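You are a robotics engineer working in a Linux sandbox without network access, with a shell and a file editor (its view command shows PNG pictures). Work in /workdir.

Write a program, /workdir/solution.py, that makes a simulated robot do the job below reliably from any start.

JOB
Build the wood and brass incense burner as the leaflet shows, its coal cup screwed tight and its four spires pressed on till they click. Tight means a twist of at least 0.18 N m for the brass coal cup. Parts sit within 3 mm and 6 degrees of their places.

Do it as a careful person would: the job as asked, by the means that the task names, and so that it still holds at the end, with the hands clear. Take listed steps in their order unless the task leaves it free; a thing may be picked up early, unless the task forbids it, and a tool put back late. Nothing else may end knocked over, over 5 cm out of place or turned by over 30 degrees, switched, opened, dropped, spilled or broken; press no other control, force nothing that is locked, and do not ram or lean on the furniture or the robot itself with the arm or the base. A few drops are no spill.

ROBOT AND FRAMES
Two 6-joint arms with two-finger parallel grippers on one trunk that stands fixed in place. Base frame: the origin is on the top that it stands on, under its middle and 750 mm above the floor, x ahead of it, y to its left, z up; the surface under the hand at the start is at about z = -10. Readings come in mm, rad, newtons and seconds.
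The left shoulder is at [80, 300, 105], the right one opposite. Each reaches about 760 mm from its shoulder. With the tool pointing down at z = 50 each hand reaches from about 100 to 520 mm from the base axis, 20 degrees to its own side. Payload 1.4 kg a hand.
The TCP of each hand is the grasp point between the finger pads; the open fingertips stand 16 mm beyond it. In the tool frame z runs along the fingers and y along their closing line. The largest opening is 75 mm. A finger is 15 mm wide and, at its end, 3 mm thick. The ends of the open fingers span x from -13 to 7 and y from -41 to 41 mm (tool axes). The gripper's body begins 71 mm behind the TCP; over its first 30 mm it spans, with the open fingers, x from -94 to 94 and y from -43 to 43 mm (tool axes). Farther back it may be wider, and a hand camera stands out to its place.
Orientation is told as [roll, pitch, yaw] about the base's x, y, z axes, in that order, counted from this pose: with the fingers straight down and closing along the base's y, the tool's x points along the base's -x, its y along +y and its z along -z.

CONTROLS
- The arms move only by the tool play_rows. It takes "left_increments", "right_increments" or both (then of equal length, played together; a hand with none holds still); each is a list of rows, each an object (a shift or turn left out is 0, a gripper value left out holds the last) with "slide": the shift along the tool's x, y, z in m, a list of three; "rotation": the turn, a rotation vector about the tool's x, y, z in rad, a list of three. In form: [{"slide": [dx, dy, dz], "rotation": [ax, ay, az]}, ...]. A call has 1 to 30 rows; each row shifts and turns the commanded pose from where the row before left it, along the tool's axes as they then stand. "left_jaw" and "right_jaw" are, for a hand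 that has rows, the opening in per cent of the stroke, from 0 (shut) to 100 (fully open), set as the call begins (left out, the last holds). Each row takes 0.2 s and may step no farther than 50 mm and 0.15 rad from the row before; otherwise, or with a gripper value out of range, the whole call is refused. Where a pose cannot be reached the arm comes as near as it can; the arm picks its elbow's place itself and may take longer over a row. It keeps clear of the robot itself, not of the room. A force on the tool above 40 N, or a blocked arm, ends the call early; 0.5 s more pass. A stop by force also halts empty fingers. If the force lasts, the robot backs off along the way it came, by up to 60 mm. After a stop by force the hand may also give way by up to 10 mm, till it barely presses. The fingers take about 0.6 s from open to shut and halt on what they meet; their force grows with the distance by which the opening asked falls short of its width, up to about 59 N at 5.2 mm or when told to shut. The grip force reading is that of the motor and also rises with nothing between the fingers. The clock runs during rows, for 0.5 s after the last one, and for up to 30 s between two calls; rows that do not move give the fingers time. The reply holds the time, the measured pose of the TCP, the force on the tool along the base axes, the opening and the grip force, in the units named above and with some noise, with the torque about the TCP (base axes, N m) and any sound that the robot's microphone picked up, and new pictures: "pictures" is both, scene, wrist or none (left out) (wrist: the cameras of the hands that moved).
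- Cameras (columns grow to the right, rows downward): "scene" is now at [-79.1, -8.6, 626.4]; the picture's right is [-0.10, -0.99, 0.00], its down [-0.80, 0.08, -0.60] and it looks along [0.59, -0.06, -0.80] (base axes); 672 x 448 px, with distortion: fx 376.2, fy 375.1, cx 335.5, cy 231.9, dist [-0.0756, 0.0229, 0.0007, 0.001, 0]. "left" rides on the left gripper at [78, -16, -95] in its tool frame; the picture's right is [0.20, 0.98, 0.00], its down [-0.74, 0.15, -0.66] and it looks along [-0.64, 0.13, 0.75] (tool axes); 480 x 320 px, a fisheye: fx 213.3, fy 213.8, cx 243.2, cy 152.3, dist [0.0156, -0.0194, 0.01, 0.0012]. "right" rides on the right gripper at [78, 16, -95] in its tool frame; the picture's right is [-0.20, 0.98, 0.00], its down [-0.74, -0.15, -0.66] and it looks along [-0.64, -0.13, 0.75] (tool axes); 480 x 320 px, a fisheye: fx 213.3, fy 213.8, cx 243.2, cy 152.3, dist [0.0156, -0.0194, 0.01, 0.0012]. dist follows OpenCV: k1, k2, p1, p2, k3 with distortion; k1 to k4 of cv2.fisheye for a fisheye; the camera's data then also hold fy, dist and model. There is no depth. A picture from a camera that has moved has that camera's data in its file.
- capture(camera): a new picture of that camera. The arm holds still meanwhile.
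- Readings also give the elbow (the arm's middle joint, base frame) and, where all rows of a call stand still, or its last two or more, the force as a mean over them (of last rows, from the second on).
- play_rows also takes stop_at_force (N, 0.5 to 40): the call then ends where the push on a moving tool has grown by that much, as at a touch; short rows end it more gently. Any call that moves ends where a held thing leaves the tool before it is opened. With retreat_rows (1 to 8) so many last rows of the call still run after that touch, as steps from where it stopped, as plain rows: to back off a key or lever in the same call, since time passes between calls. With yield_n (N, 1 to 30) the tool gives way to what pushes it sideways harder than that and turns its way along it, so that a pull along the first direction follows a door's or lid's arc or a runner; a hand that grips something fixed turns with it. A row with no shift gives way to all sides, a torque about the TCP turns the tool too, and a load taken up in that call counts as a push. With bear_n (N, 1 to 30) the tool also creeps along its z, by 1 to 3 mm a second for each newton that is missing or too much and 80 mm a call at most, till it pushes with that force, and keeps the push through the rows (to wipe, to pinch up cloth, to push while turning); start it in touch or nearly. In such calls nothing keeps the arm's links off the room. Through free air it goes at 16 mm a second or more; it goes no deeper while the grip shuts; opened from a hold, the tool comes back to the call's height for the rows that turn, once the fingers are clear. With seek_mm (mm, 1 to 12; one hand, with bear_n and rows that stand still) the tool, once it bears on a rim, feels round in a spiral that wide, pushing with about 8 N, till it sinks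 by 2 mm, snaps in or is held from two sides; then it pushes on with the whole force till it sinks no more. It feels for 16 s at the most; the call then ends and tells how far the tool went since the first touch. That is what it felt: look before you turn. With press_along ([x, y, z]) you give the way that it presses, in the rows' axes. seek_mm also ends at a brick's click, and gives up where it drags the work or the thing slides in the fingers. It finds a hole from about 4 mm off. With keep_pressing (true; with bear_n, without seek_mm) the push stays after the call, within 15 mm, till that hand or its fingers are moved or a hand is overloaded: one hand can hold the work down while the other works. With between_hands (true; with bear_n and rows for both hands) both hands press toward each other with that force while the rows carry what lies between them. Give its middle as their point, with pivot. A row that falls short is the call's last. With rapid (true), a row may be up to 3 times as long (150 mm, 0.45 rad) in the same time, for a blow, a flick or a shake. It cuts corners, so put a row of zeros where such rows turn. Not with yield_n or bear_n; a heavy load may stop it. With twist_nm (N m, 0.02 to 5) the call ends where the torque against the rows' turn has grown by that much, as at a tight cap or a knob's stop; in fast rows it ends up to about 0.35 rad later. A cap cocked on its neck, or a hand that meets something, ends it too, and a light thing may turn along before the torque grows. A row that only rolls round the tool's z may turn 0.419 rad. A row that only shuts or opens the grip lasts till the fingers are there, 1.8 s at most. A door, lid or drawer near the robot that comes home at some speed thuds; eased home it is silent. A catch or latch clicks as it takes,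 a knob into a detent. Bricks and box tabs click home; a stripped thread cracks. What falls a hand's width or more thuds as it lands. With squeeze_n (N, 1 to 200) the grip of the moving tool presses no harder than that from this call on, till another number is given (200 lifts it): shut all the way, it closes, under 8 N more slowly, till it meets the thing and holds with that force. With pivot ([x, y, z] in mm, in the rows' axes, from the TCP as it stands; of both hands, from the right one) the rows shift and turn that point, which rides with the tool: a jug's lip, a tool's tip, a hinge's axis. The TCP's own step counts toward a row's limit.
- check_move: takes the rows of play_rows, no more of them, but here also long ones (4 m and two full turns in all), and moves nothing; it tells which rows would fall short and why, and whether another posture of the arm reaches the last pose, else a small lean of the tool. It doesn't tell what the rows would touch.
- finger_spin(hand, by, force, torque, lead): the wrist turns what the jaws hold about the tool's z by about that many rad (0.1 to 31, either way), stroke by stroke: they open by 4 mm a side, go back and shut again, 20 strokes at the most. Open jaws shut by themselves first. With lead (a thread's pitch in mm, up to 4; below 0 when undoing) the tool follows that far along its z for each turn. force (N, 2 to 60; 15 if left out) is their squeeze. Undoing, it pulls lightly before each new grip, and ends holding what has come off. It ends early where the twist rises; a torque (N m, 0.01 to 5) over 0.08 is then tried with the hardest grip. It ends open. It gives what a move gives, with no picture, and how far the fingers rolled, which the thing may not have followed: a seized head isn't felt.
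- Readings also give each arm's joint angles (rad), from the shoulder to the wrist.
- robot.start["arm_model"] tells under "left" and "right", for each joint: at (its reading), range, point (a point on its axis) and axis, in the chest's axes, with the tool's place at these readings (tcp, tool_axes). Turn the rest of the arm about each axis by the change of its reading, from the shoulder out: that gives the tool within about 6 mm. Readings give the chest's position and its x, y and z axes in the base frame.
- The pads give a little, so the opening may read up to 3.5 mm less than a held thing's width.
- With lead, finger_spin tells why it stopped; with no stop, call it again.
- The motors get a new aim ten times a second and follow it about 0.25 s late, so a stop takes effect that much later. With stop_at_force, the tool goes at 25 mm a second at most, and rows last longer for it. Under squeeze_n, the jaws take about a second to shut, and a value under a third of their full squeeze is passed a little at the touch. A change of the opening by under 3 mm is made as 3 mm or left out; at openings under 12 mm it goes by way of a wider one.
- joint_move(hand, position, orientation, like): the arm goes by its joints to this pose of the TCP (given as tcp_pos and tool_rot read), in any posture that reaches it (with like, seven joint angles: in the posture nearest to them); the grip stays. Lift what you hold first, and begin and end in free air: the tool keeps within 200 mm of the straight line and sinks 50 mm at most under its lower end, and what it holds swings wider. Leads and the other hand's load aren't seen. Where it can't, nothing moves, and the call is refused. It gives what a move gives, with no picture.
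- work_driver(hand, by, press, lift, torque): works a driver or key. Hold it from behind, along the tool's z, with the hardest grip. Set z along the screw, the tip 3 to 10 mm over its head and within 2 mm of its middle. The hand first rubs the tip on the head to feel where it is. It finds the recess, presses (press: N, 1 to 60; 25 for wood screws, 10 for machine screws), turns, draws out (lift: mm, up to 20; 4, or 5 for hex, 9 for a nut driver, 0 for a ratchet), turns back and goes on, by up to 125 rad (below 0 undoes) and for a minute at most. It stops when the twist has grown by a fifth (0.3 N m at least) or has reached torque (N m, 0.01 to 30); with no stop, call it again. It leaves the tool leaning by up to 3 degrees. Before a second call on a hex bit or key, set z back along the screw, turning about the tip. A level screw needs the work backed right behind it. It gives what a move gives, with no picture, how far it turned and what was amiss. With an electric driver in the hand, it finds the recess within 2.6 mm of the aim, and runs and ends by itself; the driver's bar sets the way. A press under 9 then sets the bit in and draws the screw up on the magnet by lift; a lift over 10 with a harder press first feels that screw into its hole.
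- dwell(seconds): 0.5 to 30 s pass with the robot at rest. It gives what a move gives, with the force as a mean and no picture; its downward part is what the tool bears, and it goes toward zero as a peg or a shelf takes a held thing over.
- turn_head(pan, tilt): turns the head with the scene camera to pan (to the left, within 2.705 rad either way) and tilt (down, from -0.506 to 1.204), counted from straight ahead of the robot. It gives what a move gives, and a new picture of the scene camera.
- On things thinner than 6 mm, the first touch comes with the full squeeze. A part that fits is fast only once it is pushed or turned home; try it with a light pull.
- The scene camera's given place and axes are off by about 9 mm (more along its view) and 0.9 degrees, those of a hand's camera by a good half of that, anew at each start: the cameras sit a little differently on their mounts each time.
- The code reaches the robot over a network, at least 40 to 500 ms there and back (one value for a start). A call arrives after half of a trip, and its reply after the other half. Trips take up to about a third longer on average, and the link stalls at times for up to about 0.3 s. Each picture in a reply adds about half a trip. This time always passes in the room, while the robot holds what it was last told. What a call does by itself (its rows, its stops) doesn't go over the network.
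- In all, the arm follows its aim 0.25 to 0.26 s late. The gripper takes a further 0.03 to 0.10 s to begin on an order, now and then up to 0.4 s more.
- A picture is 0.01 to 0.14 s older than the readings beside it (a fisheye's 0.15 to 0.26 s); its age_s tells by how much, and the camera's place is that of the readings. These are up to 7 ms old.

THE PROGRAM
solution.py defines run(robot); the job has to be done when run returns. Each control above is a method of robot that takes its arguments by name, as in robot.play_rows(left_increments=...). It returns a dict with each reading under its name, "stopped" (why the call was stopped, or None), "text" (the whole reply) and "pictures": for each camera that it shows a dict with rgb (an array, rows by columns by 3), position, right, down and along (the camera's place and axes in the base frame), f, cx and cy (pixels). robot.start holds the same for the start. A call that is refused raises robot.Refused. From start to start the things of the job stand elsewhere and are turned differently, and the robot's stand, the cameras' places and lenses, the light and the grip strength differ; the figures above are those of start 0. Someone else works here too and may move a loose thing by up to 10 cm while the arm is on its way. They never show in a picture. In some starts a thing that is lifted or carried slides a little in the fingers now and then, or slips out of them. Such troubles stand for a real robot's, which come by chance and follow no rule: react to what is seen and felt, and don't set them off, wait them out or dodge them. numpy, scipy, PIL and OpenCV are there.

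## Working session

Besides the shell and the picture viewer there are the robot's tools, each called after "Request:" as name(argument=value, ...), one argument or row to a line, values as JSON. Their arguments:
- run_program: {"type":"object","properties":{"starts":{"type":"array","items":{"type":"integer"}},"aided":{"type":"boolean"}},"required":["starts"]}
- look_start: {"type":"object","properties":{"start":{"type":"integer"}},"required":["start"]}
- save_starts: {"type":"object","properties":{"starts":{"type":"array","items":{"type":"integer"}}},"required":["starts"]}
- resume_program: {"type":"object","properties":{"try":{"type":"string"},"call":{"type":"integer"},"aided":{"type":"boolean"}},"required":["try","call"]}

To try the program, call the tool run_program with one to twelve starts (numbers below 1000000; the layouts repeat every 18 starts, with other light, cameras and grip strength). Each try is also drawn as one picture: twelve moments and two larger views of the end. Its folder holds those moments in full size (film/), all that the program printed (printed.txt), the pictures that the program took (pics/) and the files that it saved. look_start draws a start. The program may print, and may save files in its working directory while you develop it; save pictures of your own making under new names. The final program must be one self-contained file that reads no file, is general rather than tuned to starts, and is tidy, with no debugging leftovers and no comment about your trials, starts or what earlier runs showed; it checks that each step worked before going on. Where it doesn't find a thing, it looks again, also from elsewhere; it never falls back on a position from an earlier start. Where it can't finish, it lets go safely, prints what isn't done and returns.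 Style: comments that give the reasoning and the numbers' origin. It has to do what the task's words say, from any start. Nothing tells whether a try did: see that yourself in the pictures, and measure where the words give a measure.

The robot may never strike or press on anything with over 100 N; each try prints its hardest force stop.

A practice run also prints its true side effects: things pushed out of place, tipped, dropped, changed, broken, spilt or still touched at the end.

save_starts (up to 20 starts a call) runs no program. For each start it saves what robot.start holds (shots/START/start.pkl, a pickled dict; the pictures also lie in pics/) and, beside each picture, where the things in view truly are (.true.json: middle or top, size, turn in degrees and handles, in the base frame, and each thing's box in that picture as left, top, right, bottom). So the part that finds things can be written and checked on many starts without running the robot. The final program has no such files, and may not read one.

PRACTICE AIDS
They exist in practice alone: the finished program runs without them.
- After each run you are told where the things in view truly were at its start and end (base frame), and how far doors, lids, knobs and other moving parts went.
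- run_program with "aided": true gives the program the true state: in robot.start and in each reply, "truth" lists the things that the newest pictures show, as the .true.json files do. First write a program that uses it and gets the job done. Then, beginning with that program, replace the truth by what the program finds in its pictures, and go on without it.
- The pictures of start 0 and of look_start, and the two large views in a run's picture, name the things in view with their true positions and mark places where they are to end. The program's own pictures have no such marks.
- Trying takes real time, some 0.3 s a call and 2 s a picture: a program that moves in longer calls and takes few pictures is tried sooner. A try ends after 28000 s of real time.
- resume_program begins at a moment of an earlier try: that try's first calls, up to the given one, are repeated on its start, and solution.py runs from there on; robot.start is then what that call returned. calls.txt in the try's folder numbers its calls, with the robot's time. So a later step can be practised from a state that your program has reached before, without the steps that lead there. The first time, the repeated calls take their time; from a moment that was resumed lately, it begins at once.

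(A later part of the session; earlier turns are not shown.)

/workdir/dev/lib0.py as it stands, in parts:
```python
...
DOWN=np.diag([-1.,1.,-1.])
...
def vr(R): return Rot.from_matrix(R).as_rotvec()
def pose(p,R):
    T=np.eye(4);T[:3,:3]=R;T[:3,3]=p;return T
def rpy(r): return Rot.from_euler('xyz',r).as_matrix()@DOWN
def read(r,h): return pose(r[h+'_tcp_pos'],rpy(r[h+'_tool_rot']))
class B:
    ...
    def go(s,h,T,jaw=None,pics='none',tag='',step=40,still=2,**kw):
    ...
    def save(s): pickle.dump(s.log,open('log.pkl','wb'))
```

```bash
cd /workdir; cat >> dev/lib0.py <<'E'
SIDE={'left':1,'right':-1}
def Rz(a): c,s=np.cos(a),np.sin(a);return np.array([[c,-s,0],[s,c,0],[0,0,1.]])
def Ry(a): c,s=np.cos(a),np.sin(a);return np.array([[c,0,s],[0,1.,0],[-s,0,c]])
def Rx(a): c,s=np.cos(a),np.sin(a);return np.array([[1.,0,0],[0,c,-s],[0,s,c]])
def joints(r,h):
    q=r[h+'_joint angles'];s=SIDE[h]
    return np.array([-s*q[0],q[1],q[3],q[4],s*(q[5]-np.pi/2),s*q[6]])
def fk(h,a):
    R=Rz(a[0]);p=np.array([60,300*SIDE[h],105.])+R@[20,0,0]
    R=R@Ry(a[1]);p=p+R@[0,0,264]
    R=R@Ry(a[2]-np.pi/2);p=p+R@[245,0,60]
    R=R@Ry(a[3]-np.pi/2);p=p+R@[0,0,-74]
    R=R@Rx(a[4])@Rz(a[5])@DOWN
    return pose(p+R@[44,0,166.3],R)
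def ik(h,T):
    R=T[:3,:3];w=T[:3,3]-R@[44,0,166.3]-[60,300*SIDE[h],105]
    a0=np.arctan2(w[1],w[0]);M=Rz(-a0)@R@DOWN
    p=np.arctan2(M[0,2],M[2,2]);a4=-np.arcsin(M[1,2]);a5=np.arctan2(M[1,0],M[1,1])
    x=np.hypot(w[0],w[1])-20+74*np.sin(p);z=w[2]+74*np.cos(p)
    L=np.hypot(245,60);d=np.hypot(x,z);c=(d*d-264**2-L*L)/(2*264*L)
    if abs(c)>1:return None
    e=np.arccos(c);a1=np.arctan2(x,z)-np.arctan2(L*np.sin(e),264+L*c);a2=e+np.arctan2(60,245)
    return np.array([a0,a1,a2,p+np.pi-a1-a2,a4,a5])
E
cat > dev/k.py <<'E'
exec(open('dev/lib0.py').read())
np.set_printoptions(precision=3,suppress=True,linewidth=150)
L=pickle.load(open('runs/002_start0/log.pkl','rb'))
for t,r,c in L[:15:2]:
    for h in SIDE:
        T=read(r,h);a=joints(r,h);F=fk(h,a)
        print(h,F[:3,3]-T[:3,3],vr(F[:3,:3]@T[:3,:3].T),ik(h,T)-a,a)
        if h in r['pictures']:
            c=r['pictures'][h];C=pose(c['position'],np.array([c['right'],c['down'],c['along']]).T)
            X=np.linalg.inv(T)@C
            print('   cam',X[:3,3],X[:3,2])
E
python3 dev/k.py
```

```text
left [-0.194  0.196  0.097] [ 0.    -0.001 -0.   ] [-0.     0.001 -0.002  0.001 -0.     0.   ] [-0.007  0.452  1.276  1.433 -0.007  0.007]
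   cam [ 77.695 -14.657 -93.865] [-0.644  0.132  0.753]
right [ 0.166 -0.327 -0.142] [-0.     0.001  0.   ] [ 0.001 -0.002  0.002 -0.002  0.    -0.001] [ 0.007  0.464  1.251  1.456  0.005 -0.007]
   cam [ 76.806  14.778 -95.514] [-0.642 -0.135  0.754]
left [-0.247 -0.048 -0.588] [0.001 0.003 0.   ] [ 0.    -0.008  0.014 -0.009  0.    -0.   ] [-0.424  0.756  0.335  1.285  0.3    0.304]
   cam [ 77.578 -14.75  -93.989] [-0.642  0.133  0.755]
right [ 0.166 -0.427 -0.142] [-0.    -0.001  0.   ] [ 0.001 -0.    -0.     0.001  0.    -0.001] [ 0.007  0.464  1.251  1.456  0.005 -0.007]
left [-0.11   0.101  0.008] [ 0. -0. -0.] [-0.     0.001 -0.001  0.     0.     0.001] [-0.576  0.131  1.243  0.956  0.436  0.377]
right [ 0.158  0.149 -0.142] [-0.    -0.001  0.002] [-0.001 -0.    -0.     0.001  0.    -0.001] [ 0.009  0.464  1.251  1.456  0.005 -0.007]
left [ 0.082 -0.192 -0.295] [-0.001 -0.     0.   ] [ 0.     0.    -0.002  0.002  0.    -0.001] [-0.642  0.412  1.171  0.841  0.459  0.463]
   cam [ 77.923 -14.652 -93.753] [-0.644  0.132  0.754]
right [ 0.158  0.149 -0.142] [-0.    -0.001  0.002] [-0.001 -0.    -0.     0.001  0.    -0.001] [ 0.009  0.464  1.251  1.456  0.005 -0.007]
left [ 0.153 -0.242 -0.681] [-0.     0.001  0.   ] [ 0.001 -0.    -0.002  0.001 -0.001 -0.001] [ 0.209 -0.464  1.866  0.81  -0.168 -0.12 ]
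   cam [ 77.845 -14.918 -93.666] [-0.643  0.134  0.754]
right [ 0.158  0.149 -0.142] [-0.    -0.001  0.002] [-0.001 -0.    -0.     0.001  0.    -0.001] [ 0.009  0.464  1.251  1.456  0.005 -0.007]
left [ 0.053 -0.242 -0.681] [-0.     0.001  0.   ] [ 0.001  0.    -0.002  0.001 -0.001 -0.001] [ 0.209 -0.464  1.866  0.81  -0.168 -0.12 ]
right [-0.287 -0.272 -0.036] [0.    0.001 0.001] [ 0.001  0.002 -0.002  0.    -0.002 -0.001] [ 0.279  0.553  0.696  1.098 -0.201 -0.195]
   cam [ 77.198  14.651 -95.6  ] [-0.643 -0.133  0.754]
left [ 0.053 -0.242 -0.681] [-0.     0.001  0.   ] [ 0.001  0.    -0.002  0.001 -0.001 -0.001] [ 0.209 -0.464  1.866  0.81  -0.168 -0.12 ]
right [ 0.021 -0.323  0.271] [-0.    -0.001  0.001] [ 0.001  0.001 -0.001  0.001 -0.    -0.002] [ 0.389  0.026  1.351  0.906 -0.298 -0.251]
left [ 0.053 -0.242 -0.681] [-0.     0.001  0.   ] [ 0.001  0.    -0.002  0.001 -0.001 -0.001] [ 0.209 -0.464  1.866  0.81  -0.168 -0.12 ]
right [-0.011 -0.08  -0.468] [-0.     0.001 -0.002] [-0.    -0.001  0.    -0.001  0.001  0.002] [ 0.513  0.412  1.204  0.803 -0.361 -0.367]
   cam [ 77.074  14.918 -95.606] [-0.643 -0.136  0.754]
```

```bash
cd /workdir; cat >> dev/lib0.py <<'E'
LO=np.array([-2.5,-1.45,0.42,-1.5,-1.5,-2.0]);HI=np.array([2.5,2.0,2.9,1.5,1.5,2.0])
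def okik(h,T):
    a=ik(h,T)
    return a if a is not None and (a>LO).all() and (a<HI).all() else None
def at(target,inhand,yaw,tilt,roll=0):
    R=Rz(yaw)@Ry(-tilt)@Rx(roll)@DOWN
    return pose(np.array(target,float)-R@np.array(inhand,float),R)
def jgo(b,h,T,**kw):
    a0=ik(h,b.cmd[h]);a1=okik(h,T)
    if a1 is None: print('unreachable',kw.get('tag'),ik(h,T));return None
    return b.go(h,T,**kw)
E
cat > dev/e2.py <<'E'
def run(robot):
    b=B(robot)
    tr={t['name']:t for t in robot.start['truth']}
    def az(h,p): return np.arctan2(p[1]-300*SIDE[h],p[0]-60)
    for h in SIDE: b.go(h,pose([400,300*SIDE[h],230],rpy([0,-0.6,0])))
    def shoot(h,name,p,views):
        a=az(h,p)
        up=at([p[0],p[1],230],[0,0,0],a,0.6)
        jgo(b,h,up)
        for ih,dy,t in views:
            jgo(b,h,at(p,ih,a+dy,t),pics='wrist',tag=name,still=3)
        jgo(b,h,up)
    # start 14
    z=tr['incense burner foot']['foot_top_z'][0]
    c=lambda n,dz:[*tr[n]['centre'][:2],z+dz]
    shoot('right','head',c('incense burner head',40),[([0,0,100],0,0),([40,0,80],0,-0.3),([10,0,55],0,0),([10,0,55],0.7,0),([10,0,55],-0.7,0),([-70,0,20],0,0.0)][:5])
    shoot('right','dome',c('pierced brass dome',25),[([0,0,80],0,0),([30,0,50],0,-0.3),([0,0,15],0,0),([0,0,10],0,0.4)])
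    shoot('right','spindle',c('red middle spindle',35),[([0,0,80],0,0),([30,0,60],0,-0.3),([0,0,15],-0.5,0),([0,0,10],-0.5,0.4)])
    b.go('right',pose([400,-300,230],rpy([0,-0.6,0])))
    shoot('left','holder',c('pillar holder',50),[([0,0,90],0,0),([40,0,90],0,-0.3),([10,0,65],0,0),([10,0,65],0.6,0),([25,0,55],0.3,0.4)])
    shoot('left','foot',c('incense burner foot',60),[([30,0,115],0,0.3),([-30,0,60],0,0),([0,0,50],0,0),([0,0,50],0.5,0),([15,0,30],0,0.4)])
    # the two grippers look at each other
    b.go('left',pose([330,60,260],Rz(-1.2)@Ry(-0.9)@DOWN))
    b.go('right',pose([330,-60,260],Rz(0.9)@Ry(-0.7)@DOWN),pics='both',tag='grip')
    b.go('left',pose([360,40,260],Rz(0)@Ry(-0.9)@DOWN),pics='both',tag='grip')
    b.go('right',pose([330,-60,260],Rz(1.57)@Ry(-0.7)@DOWN),pics='both',tag='grip')
    b.go('left',b.cmd['left'],jaw=0,pics='both',tag='shut',still=6)
    b.go('right',b.cmd['right'],jaw=0,pics='both',tag='shut',still=6)
    b.save()
E
cat dev/lib0.py dev/e2.py > solution.py; python3 -c "
exec(open('dev/lib0.py').read())
for h,T in (('left',pose([330,60,260],Rz(-1.2)@Ry(-0.9)@DOWN)),('right',pose([330,-60,260],Rz(0.9)@Ry(-0.7)@DOWN)),('left',pose([360,40,260],Rz(0)@Ry(-0.9)@DOWN)),('right',pose([330,-60,260],Rz(1.57)@Ry(-0.7)@DOWN))): print(ik(h,T))
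"
```

```text
[-0.55437238 -0.13980985  1.61307643  0.87968028 -0.49079556 -0.43794803]
[ 0.68279356 -0.02936361  1.41619835  1.06644881  0.13928043  0.16721535]
[-0.92218612  0.09634045  1.35425568  1.04034329  0.67417382  0.68684818]
[0.552734   0.16836541 1.15608189 1.40030705 0.57999435 0.89121165]
```

Request:
run_program(
  starts=[14],
  aided=true,
)

```text
start 14: the program ran to its end; ended at 91 s after 37 calls; force stops 0; side effects: none; picture: runs/003_start14/film.png
truly, at the start (base frame, mm): incense burner foot middle [399.0, 91.0, 69.0], turned 2.0 degrees; turned pillar middle [250.0, 219.0, 45.0], turned -97.0 degrees; turned pillar middle [243.0, 168.0, 45.0], turned -97.0 degrees; turned pillar middle [198.0, 226.0, 45.0], turned -97.0 degrees; turned pillar middle [192.0, 174.0, 45.0], turned -97.0 degrees; red middle spindle middle [394.0, -47.0, 25.0], turned 172.0 degrees; incense burner head middle [260.0, -188.0, 21.0], turned 93.0 degrees; pierced brass dome middle [191.0, 12.0, 18.0], turned -178.0 degrees; brass coal cup middle [125.0, -199.0, 20.0], turned -115.0 degrees; brass corner spire middle [290.0, 59.0, 1.0], turned 104.0 degrees; brass corner spire middle [411.0, 246.0, 1.0], turned 90.0 degrees; brass corner spire middle [404.0, 379.0, 1.0], turned 145.0 degrees; brass corner spire middle [111.0, 181.0, 1.0], turned -123.0 degrees; pillar holder middle [221.0, 197.0, 3.0], turned -97.0 degrees; leaflet middle [638.0, 177.0, 126.0], turned -99.0 degrees; tin of brass polish middle [660.0, -398.0, 7.0], turned -81.0 degrees
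truly, at the end (base frame, mm): incense burner foot middle [399.0, 91.0, 69.0], turned 2.0 degrees; turned pillar middle [250.0, 219.0, 45.0], turned -97.0 degrees; turned pillar middle [243.0, 168.0, 45.0], turned -97.0 degrees; turned pillar middle [198.0, 226.0, 45.0], turned -97.0 degrees; turned pillar middle [192.0, 174.0, 45.0], turned -97.0 degrees; red middle spindle middle [394.0, -47.0, 25.0], turned 172.0 degrees; incense burner head middle [260.0, -188.0, 21.0], turned 93.0 degrees; pierced brass dome middle [191.0, 12.0, 18.0], turned -178.0 degrees; brass coal cup middle [125.0, -199.0, 20.0], turned -115.0 degrees; brass corner spire middle [290.0, 59.0, 1.0], turned 104.0 degrees; brass corner spire middle [411.0, 246.0, 1.0], turned 90.0 degrees; brass corner spire middle [404.0, 379.0, 1.0], turned 145.0 degrees; brass corner spire middle [111.0, 181.0, 1.0], turned -123.0 degrees; pillar holder middle [221.0, 197.0, 3.0], turned -97.0 degrees; leaflet middle [638.0, 177.0, 126.0], turned -99.0 degrees
] err [-0.6 -0.6  1. ] [-0.  -0.6  0.2] F [-1.2, -1.0, 0.4] 75.1 None
spindle right t 39.5 cmd [390.1 -47.6  37.2] err [-0.5 -1.  -2. ] [-0.4  0.8  0.2] F [1.3, 1.3, -0.1] 75.1 None
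 right t 41.8 cmd [394. -47. 230.] err [-0.6 -1.1 -0.2] [-0.3 -0.3 -0.4] F [-1.3, 0.0, -0.8] 75.1 None
 right t 44.7 cmd [ 400. -300.  230.] err [-1.4 -1.1 -1. ] [-0.   0.2  0.1] F [2.2, 0.8, 3.0] 75.1 None
 left t 47.1 cmd [221. 197. 230.] err [ 1.5 -0.6  1.4] [-0.4 -0.4 -0.3] F [1.2, -0.2, 0.6] 75.1 None
holder left t 49.5 cmd [221. 197. 133.] err [ 1.7 -0.8  1.3] [-0.3 -0.8 -0. ] F [-0.4, -0.3, 0.6] 75.1 None
unreachable holder [-5.69136918e-01  3.77459035e-01  1.49972997e+00  1.56440365e+00
  7.10968537e-18 -6.81725955e-17]
holder left t 51.2 cmd [229.4 191.6 108. ] err [0.7 0.5 0.8] [ 0.  -0.3 -0.1] F [0.0, -0.2, 0.4] 75.1 None
holder left t 53.8 cmd [231.  197.3 108. ] err [ 0.7 -0.1 -0.2] [ 0.  -0.2 -0.5] F [0.3, -0.9, -0.1] 75.1 None
holder left t 56.2 cmd [222.6 196.6 103.4] err [ 0.2 -0.9  1.4] [-0.4  0.1  0.3] F [0.6, 0.2, 1.3] 75.1 None
 left t 58.3 cmd [221. 197. 230.] err [ 0.  -0.1 -1.1] [0.3 0.  0.4] F [-0.8, -0.6, -0.9] 75.1 None
 left t 60.7 cmd [399.  91. 230.] err [-0.9 -1.2  1.4] [ 0.  -0.4 -0.3] F [-1.4, 1.1, -1.1] 75.1 None
foot left t 62.7 cmd [394.5  93.8 171.7] err [-0.9 -0.3  1.2] [-0. -0. -0.] F [0.1, -0.1, 0.5] 75.1 None
foot left t 64.9 cmd [373.5 106.7 113. ] err [ 0.  -0.6  1.3] [-0.2 -0.5 -0. ] F [-0.1, 0.0, 0.3] 75.1 None
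foot left t 66.7 cmd [399.  91. 103.] err [-0.4 -0.1 -0.5] [-0.1 -0.4 -0. ] F [-2.2, 0.6, -0.6] 75.1 None
foot left t 69.0 cmd [399.  91. 103.] err [-0.3 -1.2 -2.5] [ 0.4  0.3 -0.4] F [1.7, -0.3, 0.9] 75.1 None
foot left t 71.6 cmd [400.8  89.9  86.5] err [ 1.6  0.8 -1.4] [0.1 0.  0.5] F [1.8, -0.9, -0.4] 75.1 None
 left t 73.8 cmd [399.  91. 230.] err [ 1.5 -0.1 -1.3] [-0.1  0.2  0.1] F [0.7, -1.3, 0.3] 75.1 None
 left t 76.2 cmd [330.  60. 260.] err [-0.4  0.3 -0.2] [0.1 0.2 0.3] F [0.8, -0.4, 0.1] 75.1 None
grip right t 78.8 cmd [330. -60. 260.] err [ 0.1 -2.1 -0.8] [-0.2 -0.  -0.6] F [-0.8, -0.5, -1.1] 75.1 None
grip left t 82.3 cmd [360.  40. 260.] err [-0.9  4.9 -1.6] [ 0.9  0.3 -0.2] F [-0.3, 2.6, -0.9] 74.8 None
grip right t 85.0 cmd [330. -60. 260.] err [-0.1 -0.5  0.3] [-0.2 -0.2 -0.4] F [-0.9, 0.0, -1.0] 75.1 None
shut left t 88.0 cmd [360.  40. 260.] err [0.2 1.5 0.5] [0.1 0.1 0.1] F [0.3, 0.0, -0.9] 0.0 None
shut right t 90.9 cmd [330. -60. 260.] err [-0.4 -0.3  0.3] [-0.3 -0.   0.1] F [-0.5, -0.6, -0.5] 0.0 None
```

```bash
cd /workdir; cat > dev/show.py <<'E'
import sys,pickle,cv2,numpy as np
def grid(ims,cols,out='v/a.png'):
    h=max(i.shape[0] for i in ims);w=max(i.shape[1] for i in ims)
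    ims=[np.pad(i,((0,h-i.shape[0]),(0,w-i.shape[1]),(0,0))) for i in ims]
    while len(ims)%cols: ims.append(ims[0]*0)
    cv2.imwrite(out,np.vstack([np.hstack(ims[i:i+cols]) for i in range(0,len(ims),cols)]))
def bright(im,g=0.7): return (255*(im/255.)**g).astype(np.uint8)
if __name__=='__main__':
    L=pickle.load(open(sys.argv[1]+'/log.pkl','rb'));tags=sys.argv[2].split(',');ims=[]
    sc=float(sys.argv[3]);x0,y0,x1,y1=map(int,sys.argv[4].split(','));cols=int(sys.argv[5])
    for i,(t,r,c) in enumerate(L):
        if t in tags or str(i) in tags:
            for n,p in r['pictures'].items():
                if n=='scene':continue
                im=cv2.resize(bright(p['rgb'][::-1,::-1,::-1][y0:y1,x0:x1]),None,fx=sc,fy=sc,interpolation=cv2.INTER_CUBIC)
                cv2.putText(im,f'{i} {t} {n}',(5,15),0,0.5,(0,255,0),1);ims.append(im)
    grid(ims,cols,sys.argv[6] if len(sys.argv)>6 else 'v/a.png')
E
python3 dev/show.py runs/003_start14 head,dome,spindle 1.5 110,110,390,320 3; python3 dev/show.py runs/003_start14 holder,foot 1.7 110,90,390,320 3 v/b.png
```

```text
(no output)
```

View /workdir/v/a.png

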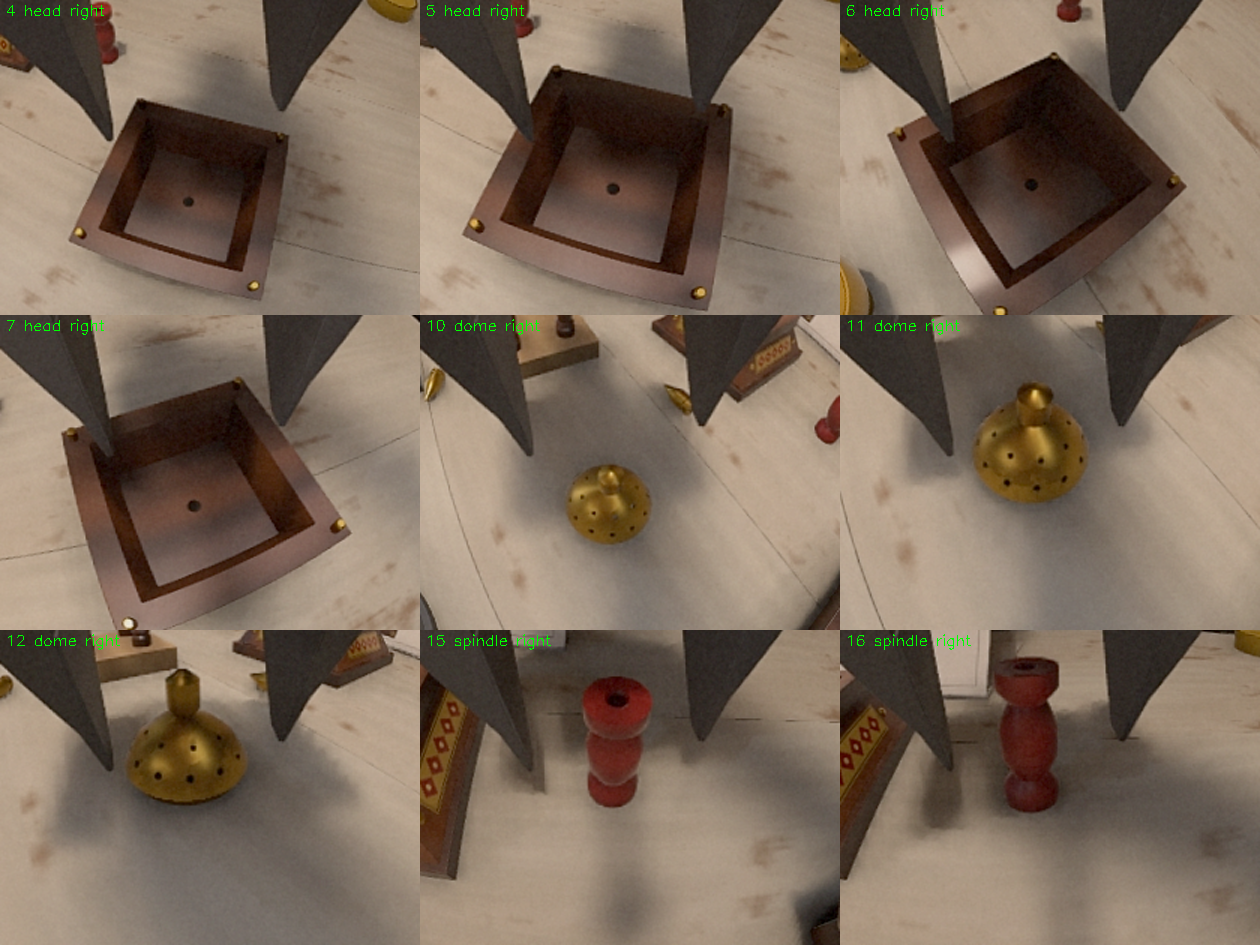

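View /workdir/v/b.png

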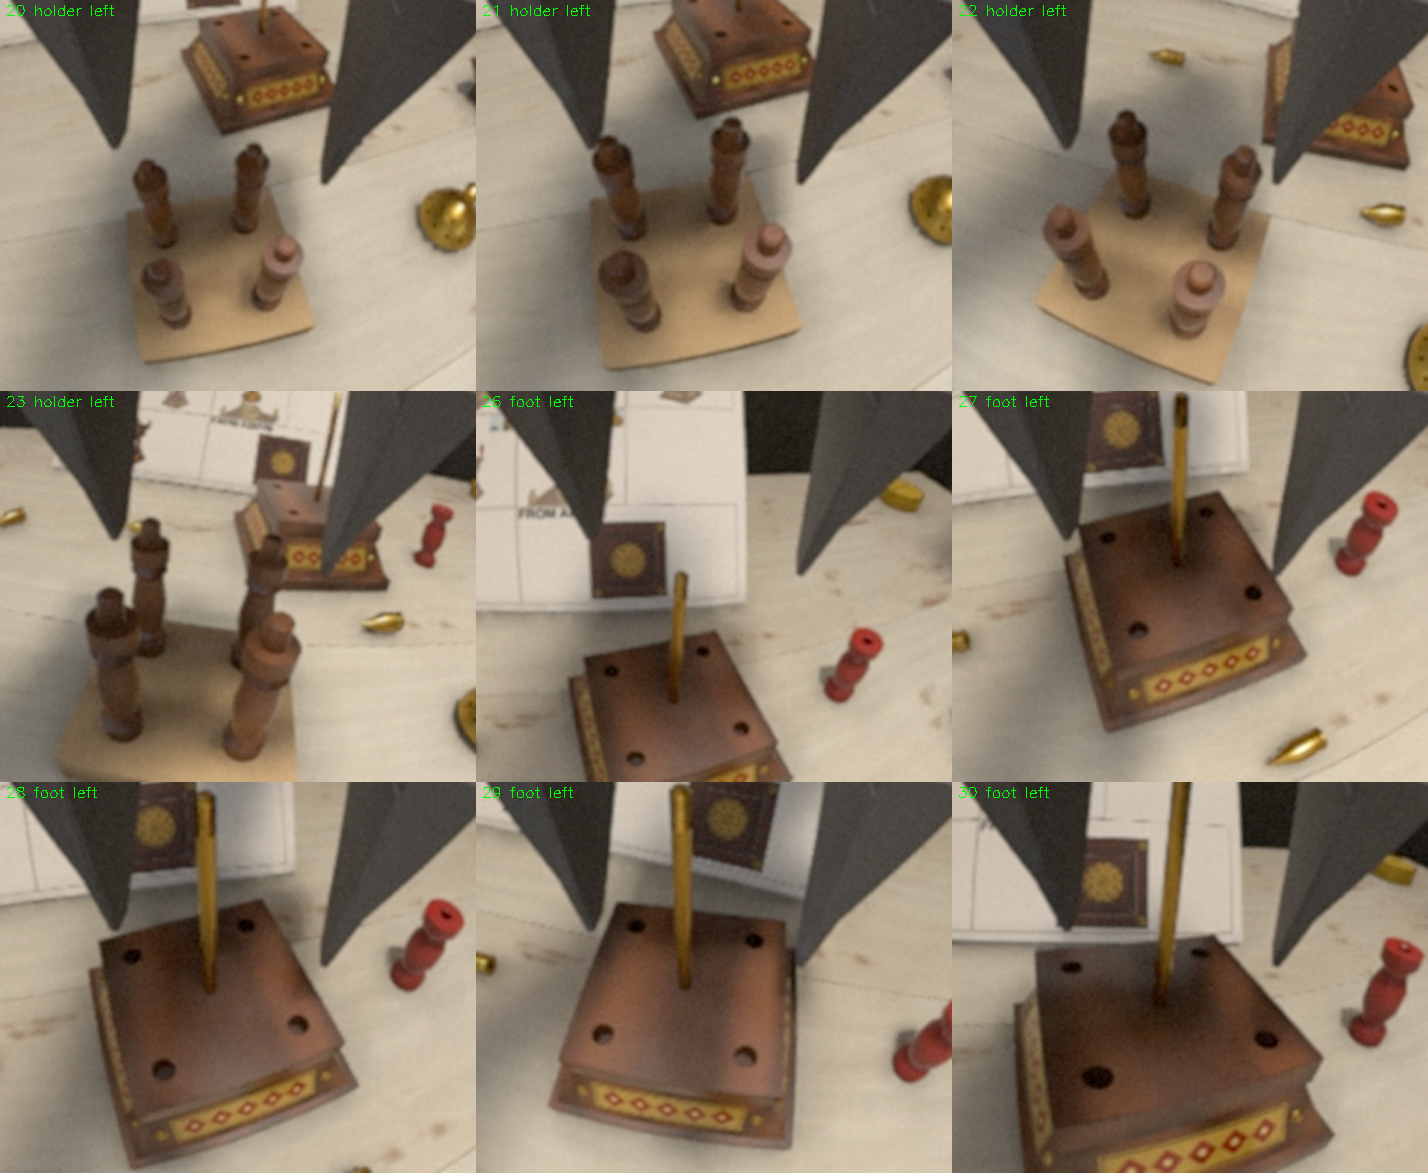

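```bash
cd /workdir; python3 dev/show.py runs/003_start14 grip,shut 1.0 0,0,480,320 3; ls runs/003_start14/pics | tail -22
```

```text
040_left.json
040_left.png
044_right.json
044_right.png
044_scene.json
044_scene.png
045_left.json
045_left.png
045_scene.json
045_scene.png
046_right.json
046_right.png
046_scene.json
046_scene.png
047_left.json
047_left.png
047_scene.json
047_scene.png
048_right.json
048_right.png
048_scene.json
048_scene.png
```

View /workdir/v/a.png

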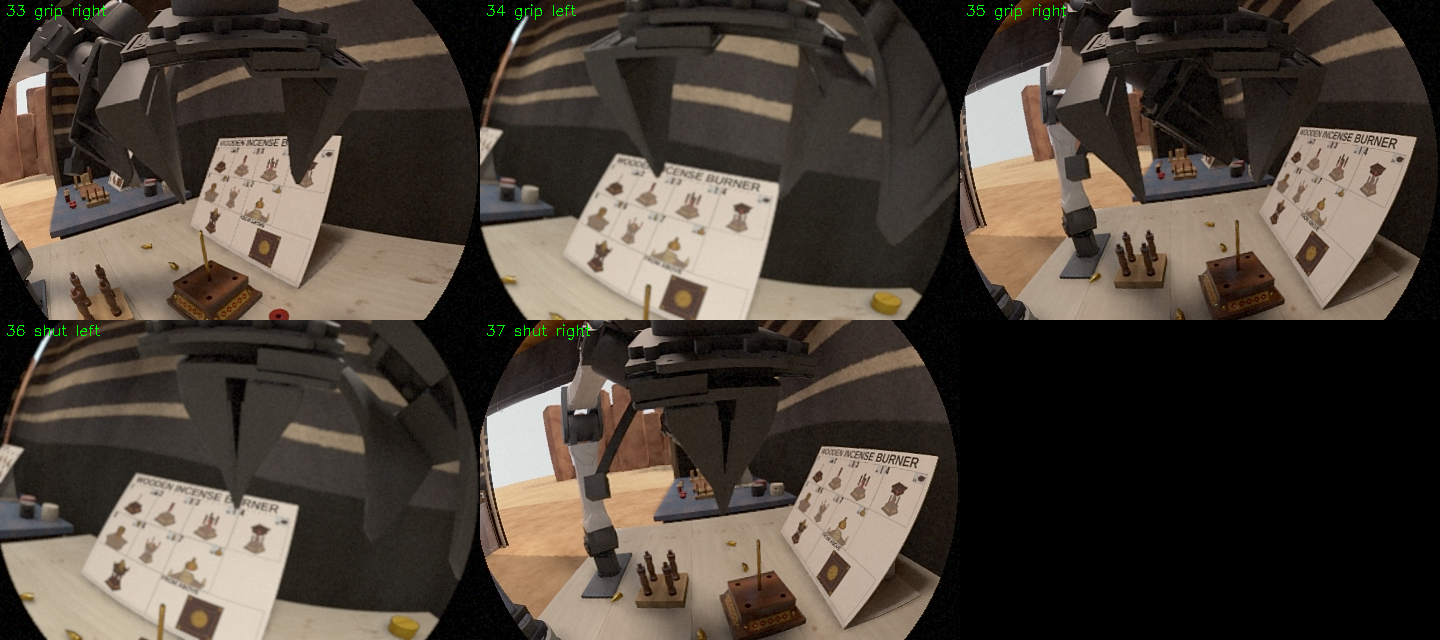

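```bash
cd /workdir; cat > dev/k.py <<'E'
import sys;sys.path.insert(0,'dev')
from show import *
ims=[]
for s in range(18):
    st=pickle.load(open(f'shots/{s}/start.pkl','rb'))
    for h in ('left','right'):
        im=st['pictures'][h]['rgb'][::-1,::-1,::-1][120:290,140:350].copy()
        cv2.putText(im,f'{s}{h[0]}',(5,15),0,0.5,(0,255,0),1);ims.append(im)
grid(ims,6)
E
python3 dev/k.py
```

```text
(no output)
```

View /workdir/v/a.png

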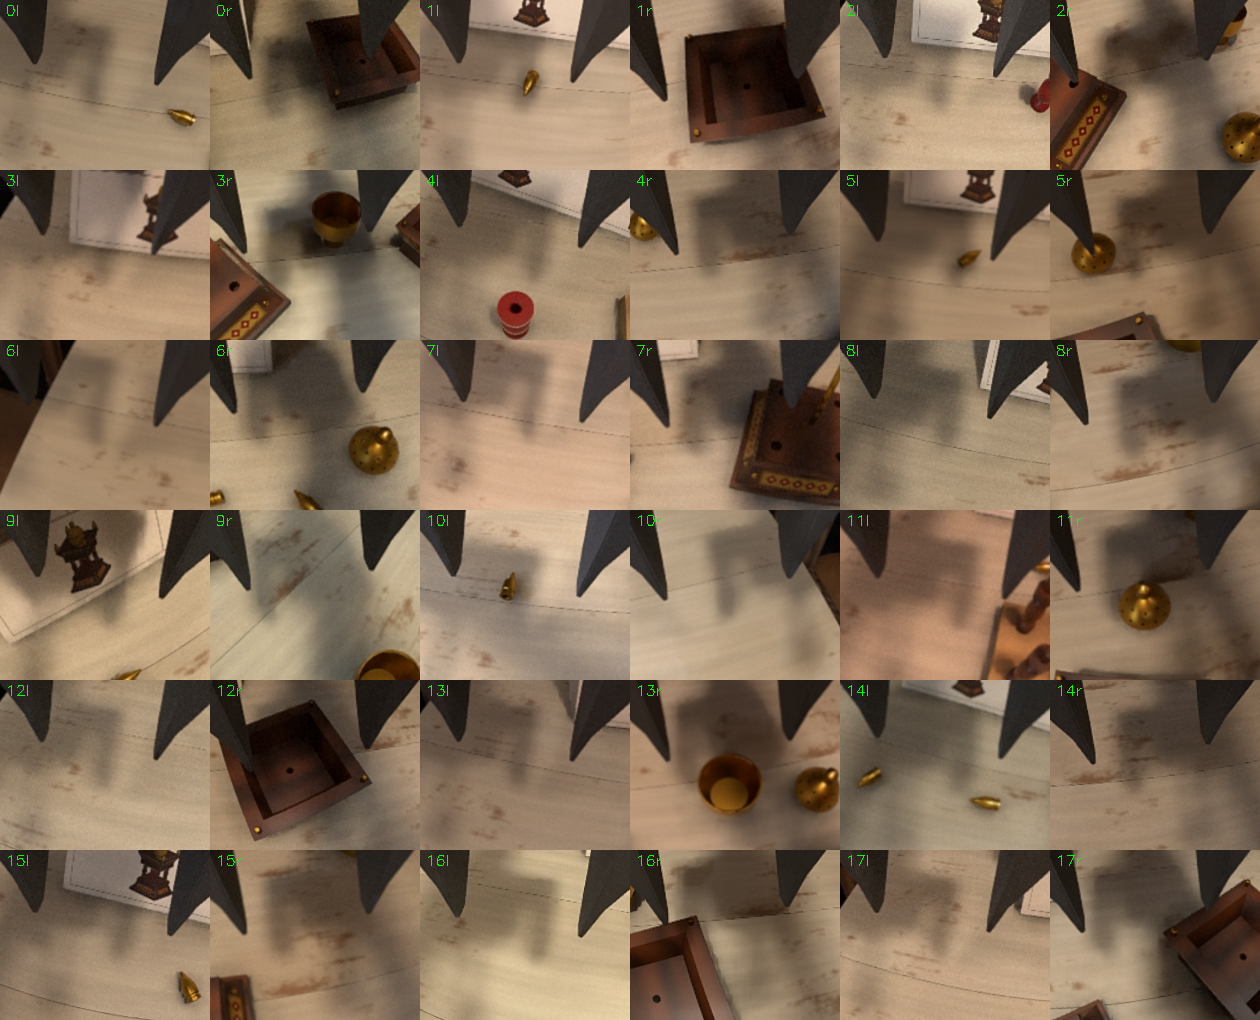

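```bash
cd /workdir; cat > dev/e3.py <<'E'
def run(robot):
    b=B(robot)
    tr={t['name']:t for t in robot.start['truth']}
    def az(h,p): return np.arctan2(p[1]-300*SIDE[h],p[0]-60)
    park={h:pose([370,300*SIDE[h],230],rpy([0,-0.6,0])) for h in SIDE}
    for h in SIDE: b.go(h,park[h])
    def shoot(h,name,p,views):
        a=az(h,p)
        up=at([p[0],p[1],230],[0,0,0],a,0.6)
        jgo(b,h,up)
        for ih,dy,t in views:
            jgo(b,h,at(p,ih,a+dy,t),pics='wrist',tag=name,still=3)
        jgo(b,h,up)
    z=tr['incense burner foot']['foot_top_z'][0]
    c=lambda n,dz:np.array([*tr[n]['centre'][:2],z+dz])
    shoot('left','foot',c('incense burner foot',60),[([0,0,90],0,0.2),([-40,0,60],0,0.4),([-60,0,70],0,0.7),([-75,0,55],0,0.75)])
    b.go('left',park['left'])
    shoot('right','foot',c('incense burner foot',60),[([0,0,90],0,0),([-40,0,60],0,0.),([-40,0,60],-0.7,0.),([-40,0,60],0.7,0.)])
    def show(h,name,p,yaw,jaw=100):
        o='left' if h=='right' else 'right'
        jgo(b,h,at([p[0],p[1],200],[0,0,0],az(h,p),0.6),jaw=jaw)
        jgo(b,h,at(p+[0,0,50],[0,0,0],yaw,0),pics='wrist',tag=name+'0')
        jgo(b,h,at(p,[0,0,0],yaw,0),pics='wrist',tag=name+'0',step=15)
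        b.go(h,b.cmd[h],jaw=0,still=5,pics='wrist',tag=name+'0')
        jgo(b,h,at(p+[0,0,50],[0,0,0],yaw,0),pics='wrist',tag=name+'0')
        jgo(b,h,at([p[0],p[1],230],[0,0,0],az(h,p),0.7))
        q=np.array([330,0,270.])
        jgo(b,h,at(q,[0,0,0],az(h,q),0.45))
        jgo(b,o,at(q-[0,0,25],[10,0,110 if name=='head' else 65],az(o,q),0.9),pics='wrist',tag=name,still=3)
        jgo(b,h,at(q,[0,0,0],az(h,q)*1.5,1.2))
        jgo(b,o,at(q,[10,0,130 if name=='head' else 90],az(o,q)*1.5,1.1),pics='wrist',tag=name,still=3)
        b.go(o,park[o])
        jgo(b,h,at([p[0],p[1],230],[0,0,0],az(h,p),0.7))
        jgo(b,h,at(p+[0,0,50],[0,0,0],yaw,0))
        jgo(b,h,at(p+[0,0,1],[0,0,0],yaw,0),step=10)
        b.go(h,b.cmd[h],jaw=100,still=4)
        jgo(b,h,at(p+[0,0,50],[0,0,0],yaw,0))
        jgo(b,h,at([p[0],p[1],230],[0,0,0],az(h,p),0.7))
    show('right','cup',c('brass coal cup',45),1.0)
    show('right','dome',c('pierced brass dome',47),0.3)
    y=np.radians(33)
    show('right','head',c('incense burner head',40)+Rz(y)@[0,-51,0],y)
    b.go('right',park['right'])
    show('left','spire',np.array([323,239,z+19.]),0,50)
    pl=[t for t in robot.start['truth'] if t['name']=='turned pillar']
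    p=min(pl,key=lambda t:t['centre'][0]-t['centre'][1])['centre']
    show('left','pillar',np.array([p[0],p[1],z+82.]),0,55)
    b.save()
E
cat dev/lib0.py dev/e3.py > solution.py
```

```text
(no output)
```

Request:
run_program(
  starts=[4],
  aided=true,
)

```text
start 4: the program ran to its end; ended at 193 s after 83 calls; force stops 0; side effects: none; picture: runs/004_start4/film.png
truly, at the start (base frame, mm): incense burner foot middle [284.0, -118.0, 68.0], turned 11.0 degrees; turned pillar middle [373.0, 164.0, 44.0], turned -90.0 degrees; turned pillar middle [373.0, 112.0, 44.0], turned -90.0 degrees; turned pillar middle [321.0, 164.0, 44.0], turned -90.0 degrees; turned pillar middle [321.0, 112.0, 44.0], turned -90.0 degrees; red middle spindle middle [359.0, 292.0, 24.0], turned -28.0 degrees; incense burner head middle [249.0, -399.0, 20.0], turned -147.0 degrees; pierced brass dome middle [513.0, -202.0, 17.0], turned 109.0 degrees; brass coal cup middle [522.0, -103.0, 19.0], turned 49.0 degrees; brass corner spire middle [335.0, -11.0, 0.0], turned -158.0 degrees; brass corner spire middle [323.0, 239.0, 0.0], turned 90.0 degrees; brass corner spire middle [158.0, 38.0, 0.0], turned 113.0 degrees; brass corner spire middle [310.0, 316.0, 0.0], turned 32.0 degrees; pillar holder middle [347.0, 138.0, 2.0], turned -90.0 degrees; leaflet middle [597.0, 206.0, 125.0], turned -107.0 degrees; tin of brass polish middle [647.0, -496.0, 6.0], turned -84.0 degrees
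truly, at the end (base frame, mm): incense burner foot middle [284.0, -118.0, 68.0], turned 11.0 degrees; turned pillar middle [373.0, 164.0, 44.0], turned -90.0 degrees; turned pillar middle [373.0, 112.0, 44.0], turned -90.0 degrees; turned pillar middle [321.0, 164.0, 44.0], turned -90.0 degrees; turned pillar middle [321.0, 112.0, 44.0], turned -90.0 degrees; red middle spindle middle [359.0, 292.0, 24.0], turned -27.0 degrees; incense burner head middle [220.0, -349.0, 20.0], turned -146.0 degrees; pierced brass dome middle [513.0, -202.0, 17.0], turned 109.0 degrees; brass coal cup middle [522.0, -103.0, 19.0], turned 49.0 degrees; brass corner spire middle [335.0, -11.0, 0.0], turned -158.0 degrees; brass corner spire middle [322.0, 239.0, 0.0], turned 178.0 degrees; brass corner spire middle [158.0, 38.0, 0.0], turned 113.0 degrees; brass corner spire middle [310.0, 316.0, 0.0], turned 32.0 degrees; pillar holder middle [347.0, 138.0, 2.0], turned -90.0 degrees; leaflet middle [597.0, 206.0, 125.0], turned -107.0 degrees; tin of brass polish middle [647.0, -496.0, 6.0], turned -84.0 degrees
ht t 145.0 cmd [ 370. -300.  230.] err [0.2 3.3 1.6] [ 0.1 -0.4  0.8] F [-0.5, 0.6, -0.6] 74.5 None
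 left t 147.8 cmd [323. 239. 230.] err [ 0.5  0.2 -2.5] [ 0.1  0.2 -0.8] F [-0.8, -0.2, -1.8] 32.2 None
 left t 150.1 cmd [323. 239.  61.] err [-1.3  1.2 -1.8] [ 0.1  0.1 -0.5] F [-0.6, -0.5, -0.4] 32.2 None
 left t 152.1 cmd [323. 239.  12.] err [0.9 0.3 2.4] [ 0.1 -0.3 -0.5] F [-0.4, -1.0, -0.1] 32.2 None
 left t 154.0 cmd [323. 239.  12.] err [0.1 0.3 0.9] [-0.1  0.  -0.3] F [0.7, 0.3, 0.8] 75.0 None
 left t 155.4 cmd [323. 239.  61.] err [-1.3  0.8 -0.6] [ 0.   0.3 -0.3] F [-0.2, -0.4, 0.0] 75.0 None
 left t 157.6 cmd [323. 239. 230.] err [-0.5  1.3 -1.9] [0.1 0.8 0.1] F [-0.9, 0.7, 0.2] 75.0 None
 left t 159.3 cmd [321. 164. 200.] err [-1.5  2.5  0.3] [0.1 0.2 0.1] F [-1.1, 0.3, -0.5] 40.9 None
pillar0 left t 161.5 cmd [321. 164. 124.] err [-0.2  0.7  0.7] [ 0.2 -0.5 -0.5] F [-0.4, 0.3, 0.4] 40.9 None
pillar0 left t 163.4 cmd [321. 164.  74.] err [0.3 0.3 2.1] [ 0.2 -0.4 -0.5] F [0.0, -0.5, 0.1] 40.9 None
pillar0 left t 165.5 cmd [321. 164.  74.] err [0.1 0.7 1.2] [-0.  -0.1 -0.5] F [-0.9, 0.8, 0.2] 16.8 None
pillar0 left t 167.0 cmd [321. 164. 124.] err [-0.7  1.7 -2. ] [ 0.3  0.5 -0.4] F [-0.2, 0.2, -1.1] 16.8 None
 left t 169.4 cmd [321. 164. 230.] err [ 0.2  0.2 -0.5] [-0.1  0.5  0. ] F [0.4, -1.0, 0.2] 16.8 None
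unreachable None [-8.37981225e-01  5.44534953e-01  5.01359912e-01  1.64569779e+00
 -2.70440772e-17  2.79427737e-17]
pillar right t 172.3 cmd [300.1 -33.2 293.2] err [ 0.9 -2.8 -0.3] [-0.3  0.2 -0.2] F [-0.6, 0.1, -0.7] 74.5 None
 left t 174.9 cmd [330.   0. 270.] err [-0.1  2.2  0.9] [-0.   0.2  0.1] F [-0.3, 0.6, -0.9] 16.8 None
pillar right t 177.0 cmd [306.6 -72.  319.7] err [ 1.   0.1 -0. ] [ 0.2  0.  -0.2] F [-0.7, 1.0, -0.6] 74.5 None
 right t 180.3 cmd [ 370. -300.  230.] err [ 0.   0.2 -0.3] [ 0.3 -0.2  0.6] F [-0.2, 0.3, -0.4] 74.5 None
 left t 182.9 cmd [321. 164. 230.] err [-0.7 -0.3 -0.3] [-0.1  0.2 -0.8] F [-1.0, 0.0, -1.3] 16.8 None
 left t 185.3 cmd [321. 164. 124.] err [-0.2  0.9  0.8] [ 0.1 -0.2 -0.5] F [-1.4, -0.2, -1.4] 16.8 None
 left t 187.3 cmd [321. 164.  75.] err [0.2 1.5 2.2] [ 0.2 -0.1 -0.3] F [-0.4, 0.1, 0.3] 16.8 None
 left t 189.3 cmd [321. 164.  75.] err [0.4 1.5 1.1] [-0.  -0.1 -0.3] F [0.6, 0.6, 1.0] 74.8 None
 left t 190.8 cmd [321. 164. 124.] err [ 0.7  1.6 -2.7] [ 0.1  0.1 -0.4] F [0.2, -0.1, -0.4] 74.8 None
 left t 193.2 cmd [321. 164. 230.] err [1.5 1.3 0. ] [-0.   0.3 -0.1] F [1.1, -0.6, 0.6] 74.8 None
```

```bash
cd /workdir; grep -E "unreach|^[a-z]+0" runs/004_start4/printed.txt | cut -c1-150; python3 dev/show.py runs/004_start4 cup,dome,head,spire,pillar 1.0 0,0,480,320 3;  python3 dev/show.py runs/004_start4 cup0,dome0,head0,spire0,pillar0 1.2 130,100,370,300 5 v/b.png
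```

```text
unreachable foot [-1.07885438e+00  9.11363998e-01  4.14080612e-01  1.61614804e+00
unreachable cup0 None
unreachable cup0 None
cup0 right t 37.6 cmd [ 522. -103.  200.] err [-1.3  1.1  0.5] [ 0.1 -0.   0.4] F [1.7, 0.5, 0.8] 0.0 None
unreachable cup0 None
unreachable None [ 8.37981225e-01  5.44534953e-01  5.01359912e-01  1.64569779e+00
unreachable None None
unreachable None None
unreachable None None
unreachable dome0 None
unreachable dome0 None
dome0 right t 59.4 cmd [ 513. -202.  200.] err [-0.8 -0.1 -1.5] [-0.1  0.3 -0. ] F [0.7, 0.4, 0.0] 0.0 None
unreachable dome0 None
unreachable None [ 8.37981225e-01  5.44534953e-01  5.01359912e-01  1.64569779e+00
unreachable None None
unreachable None None
unreachable None None
head0 right t 83.7 cmd [ 276.8 -441.8   82. ] err [1.4 1.  0.1] [ 0.2 -0.7 -0.6] F [-1.2, 0.6, 0.2] 74.5 None
head0 right t 85.6 cmd [ 276.8 -441.8   32. ] err [1.2 1.1 1.1] [ 0.4 -0.4 -0.5] F [0.1, -0.4, -0.7] 74.5 None
head0 right t 87.9 cmd [ 276.8 -441.8   32. ] err [ 0.1  0.6 -0.3] [ 0.3  0.1 -0.3] F [-1.0, 0.6, 1.1] 0.0 None
head0 right t 89.3 cmd [ 276.8 -441.8   82. ] err [ 0.5  1.  -1.6] [ 0.4  0.1 -0.1] F [-2.0, -0.2, -1.3] 0.0 None
unreachable None [ 8.37981225e-01  5.44534953e-01  5.01359912e-01  1.64569779e+00
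spire0 left t 126.3 cmd [323. 239.  61.] err [-0.8  1.8  1.1] [-0.  -0.1 -0.4] F [-1.2, 0.4, -0.3] 38.1 None
spire0 left t 128.2 cmd [323. 239.  11.] err [-0.1  1.   2.6] [-0.  -0.3 -0.3] F [-0.3, -0.7, 0.0] 38.1 None
spire0 left t 130.3 cmd [323. 239.  11.] err [-0.4  0.7  2.2] [-0.  -0.1 -0.3] F [-0.9, -0.1, 1.7] 32.2 None
spire0 left t 131.7 cmd [323. 239.  61.] err [-1.9  0.8 -2.4] [ 0.2  0.5 -0.3] F [-0.4, -0.4, -1.0] 32.2 None
unreachable None [-8.37981225e-01  5.44534953e-01  5.01359912e-01  1.64569779e+00
pillar0 left t 161.5 cmd [321. 164. 124.] err [-0.2  0.7  0.7] [ 0.2 -0.5 -0.5] F [-0.4, 0.3, 0.4] 40.9 None
pillar0 left t 163.4 cmd [321. 164.  74.] err [0.3 0.3 2.1] [ 0.2 -0.4 -0.5] F [0.0, -0.5, 0.1] 40.9 None
pillar0 left t 165.5 cmd [321. 164.  74.] err [0.1 0.7 1.2] [-0.  -0.1 -0.5] F [-0.9, 0.8, 0.2] 16.8 None
pillar0 left t 167.0 cmd [321. 164. 124.] err [-0.7  1.7 -2. ] [ 0.3  0.5 -0.4] F [-0.2, 0.2, -1.1] 16.8 None
unreachable None [-8.37981225e-01  5.44534953e-01  5.01359912e-01  1.64569779e+00
```

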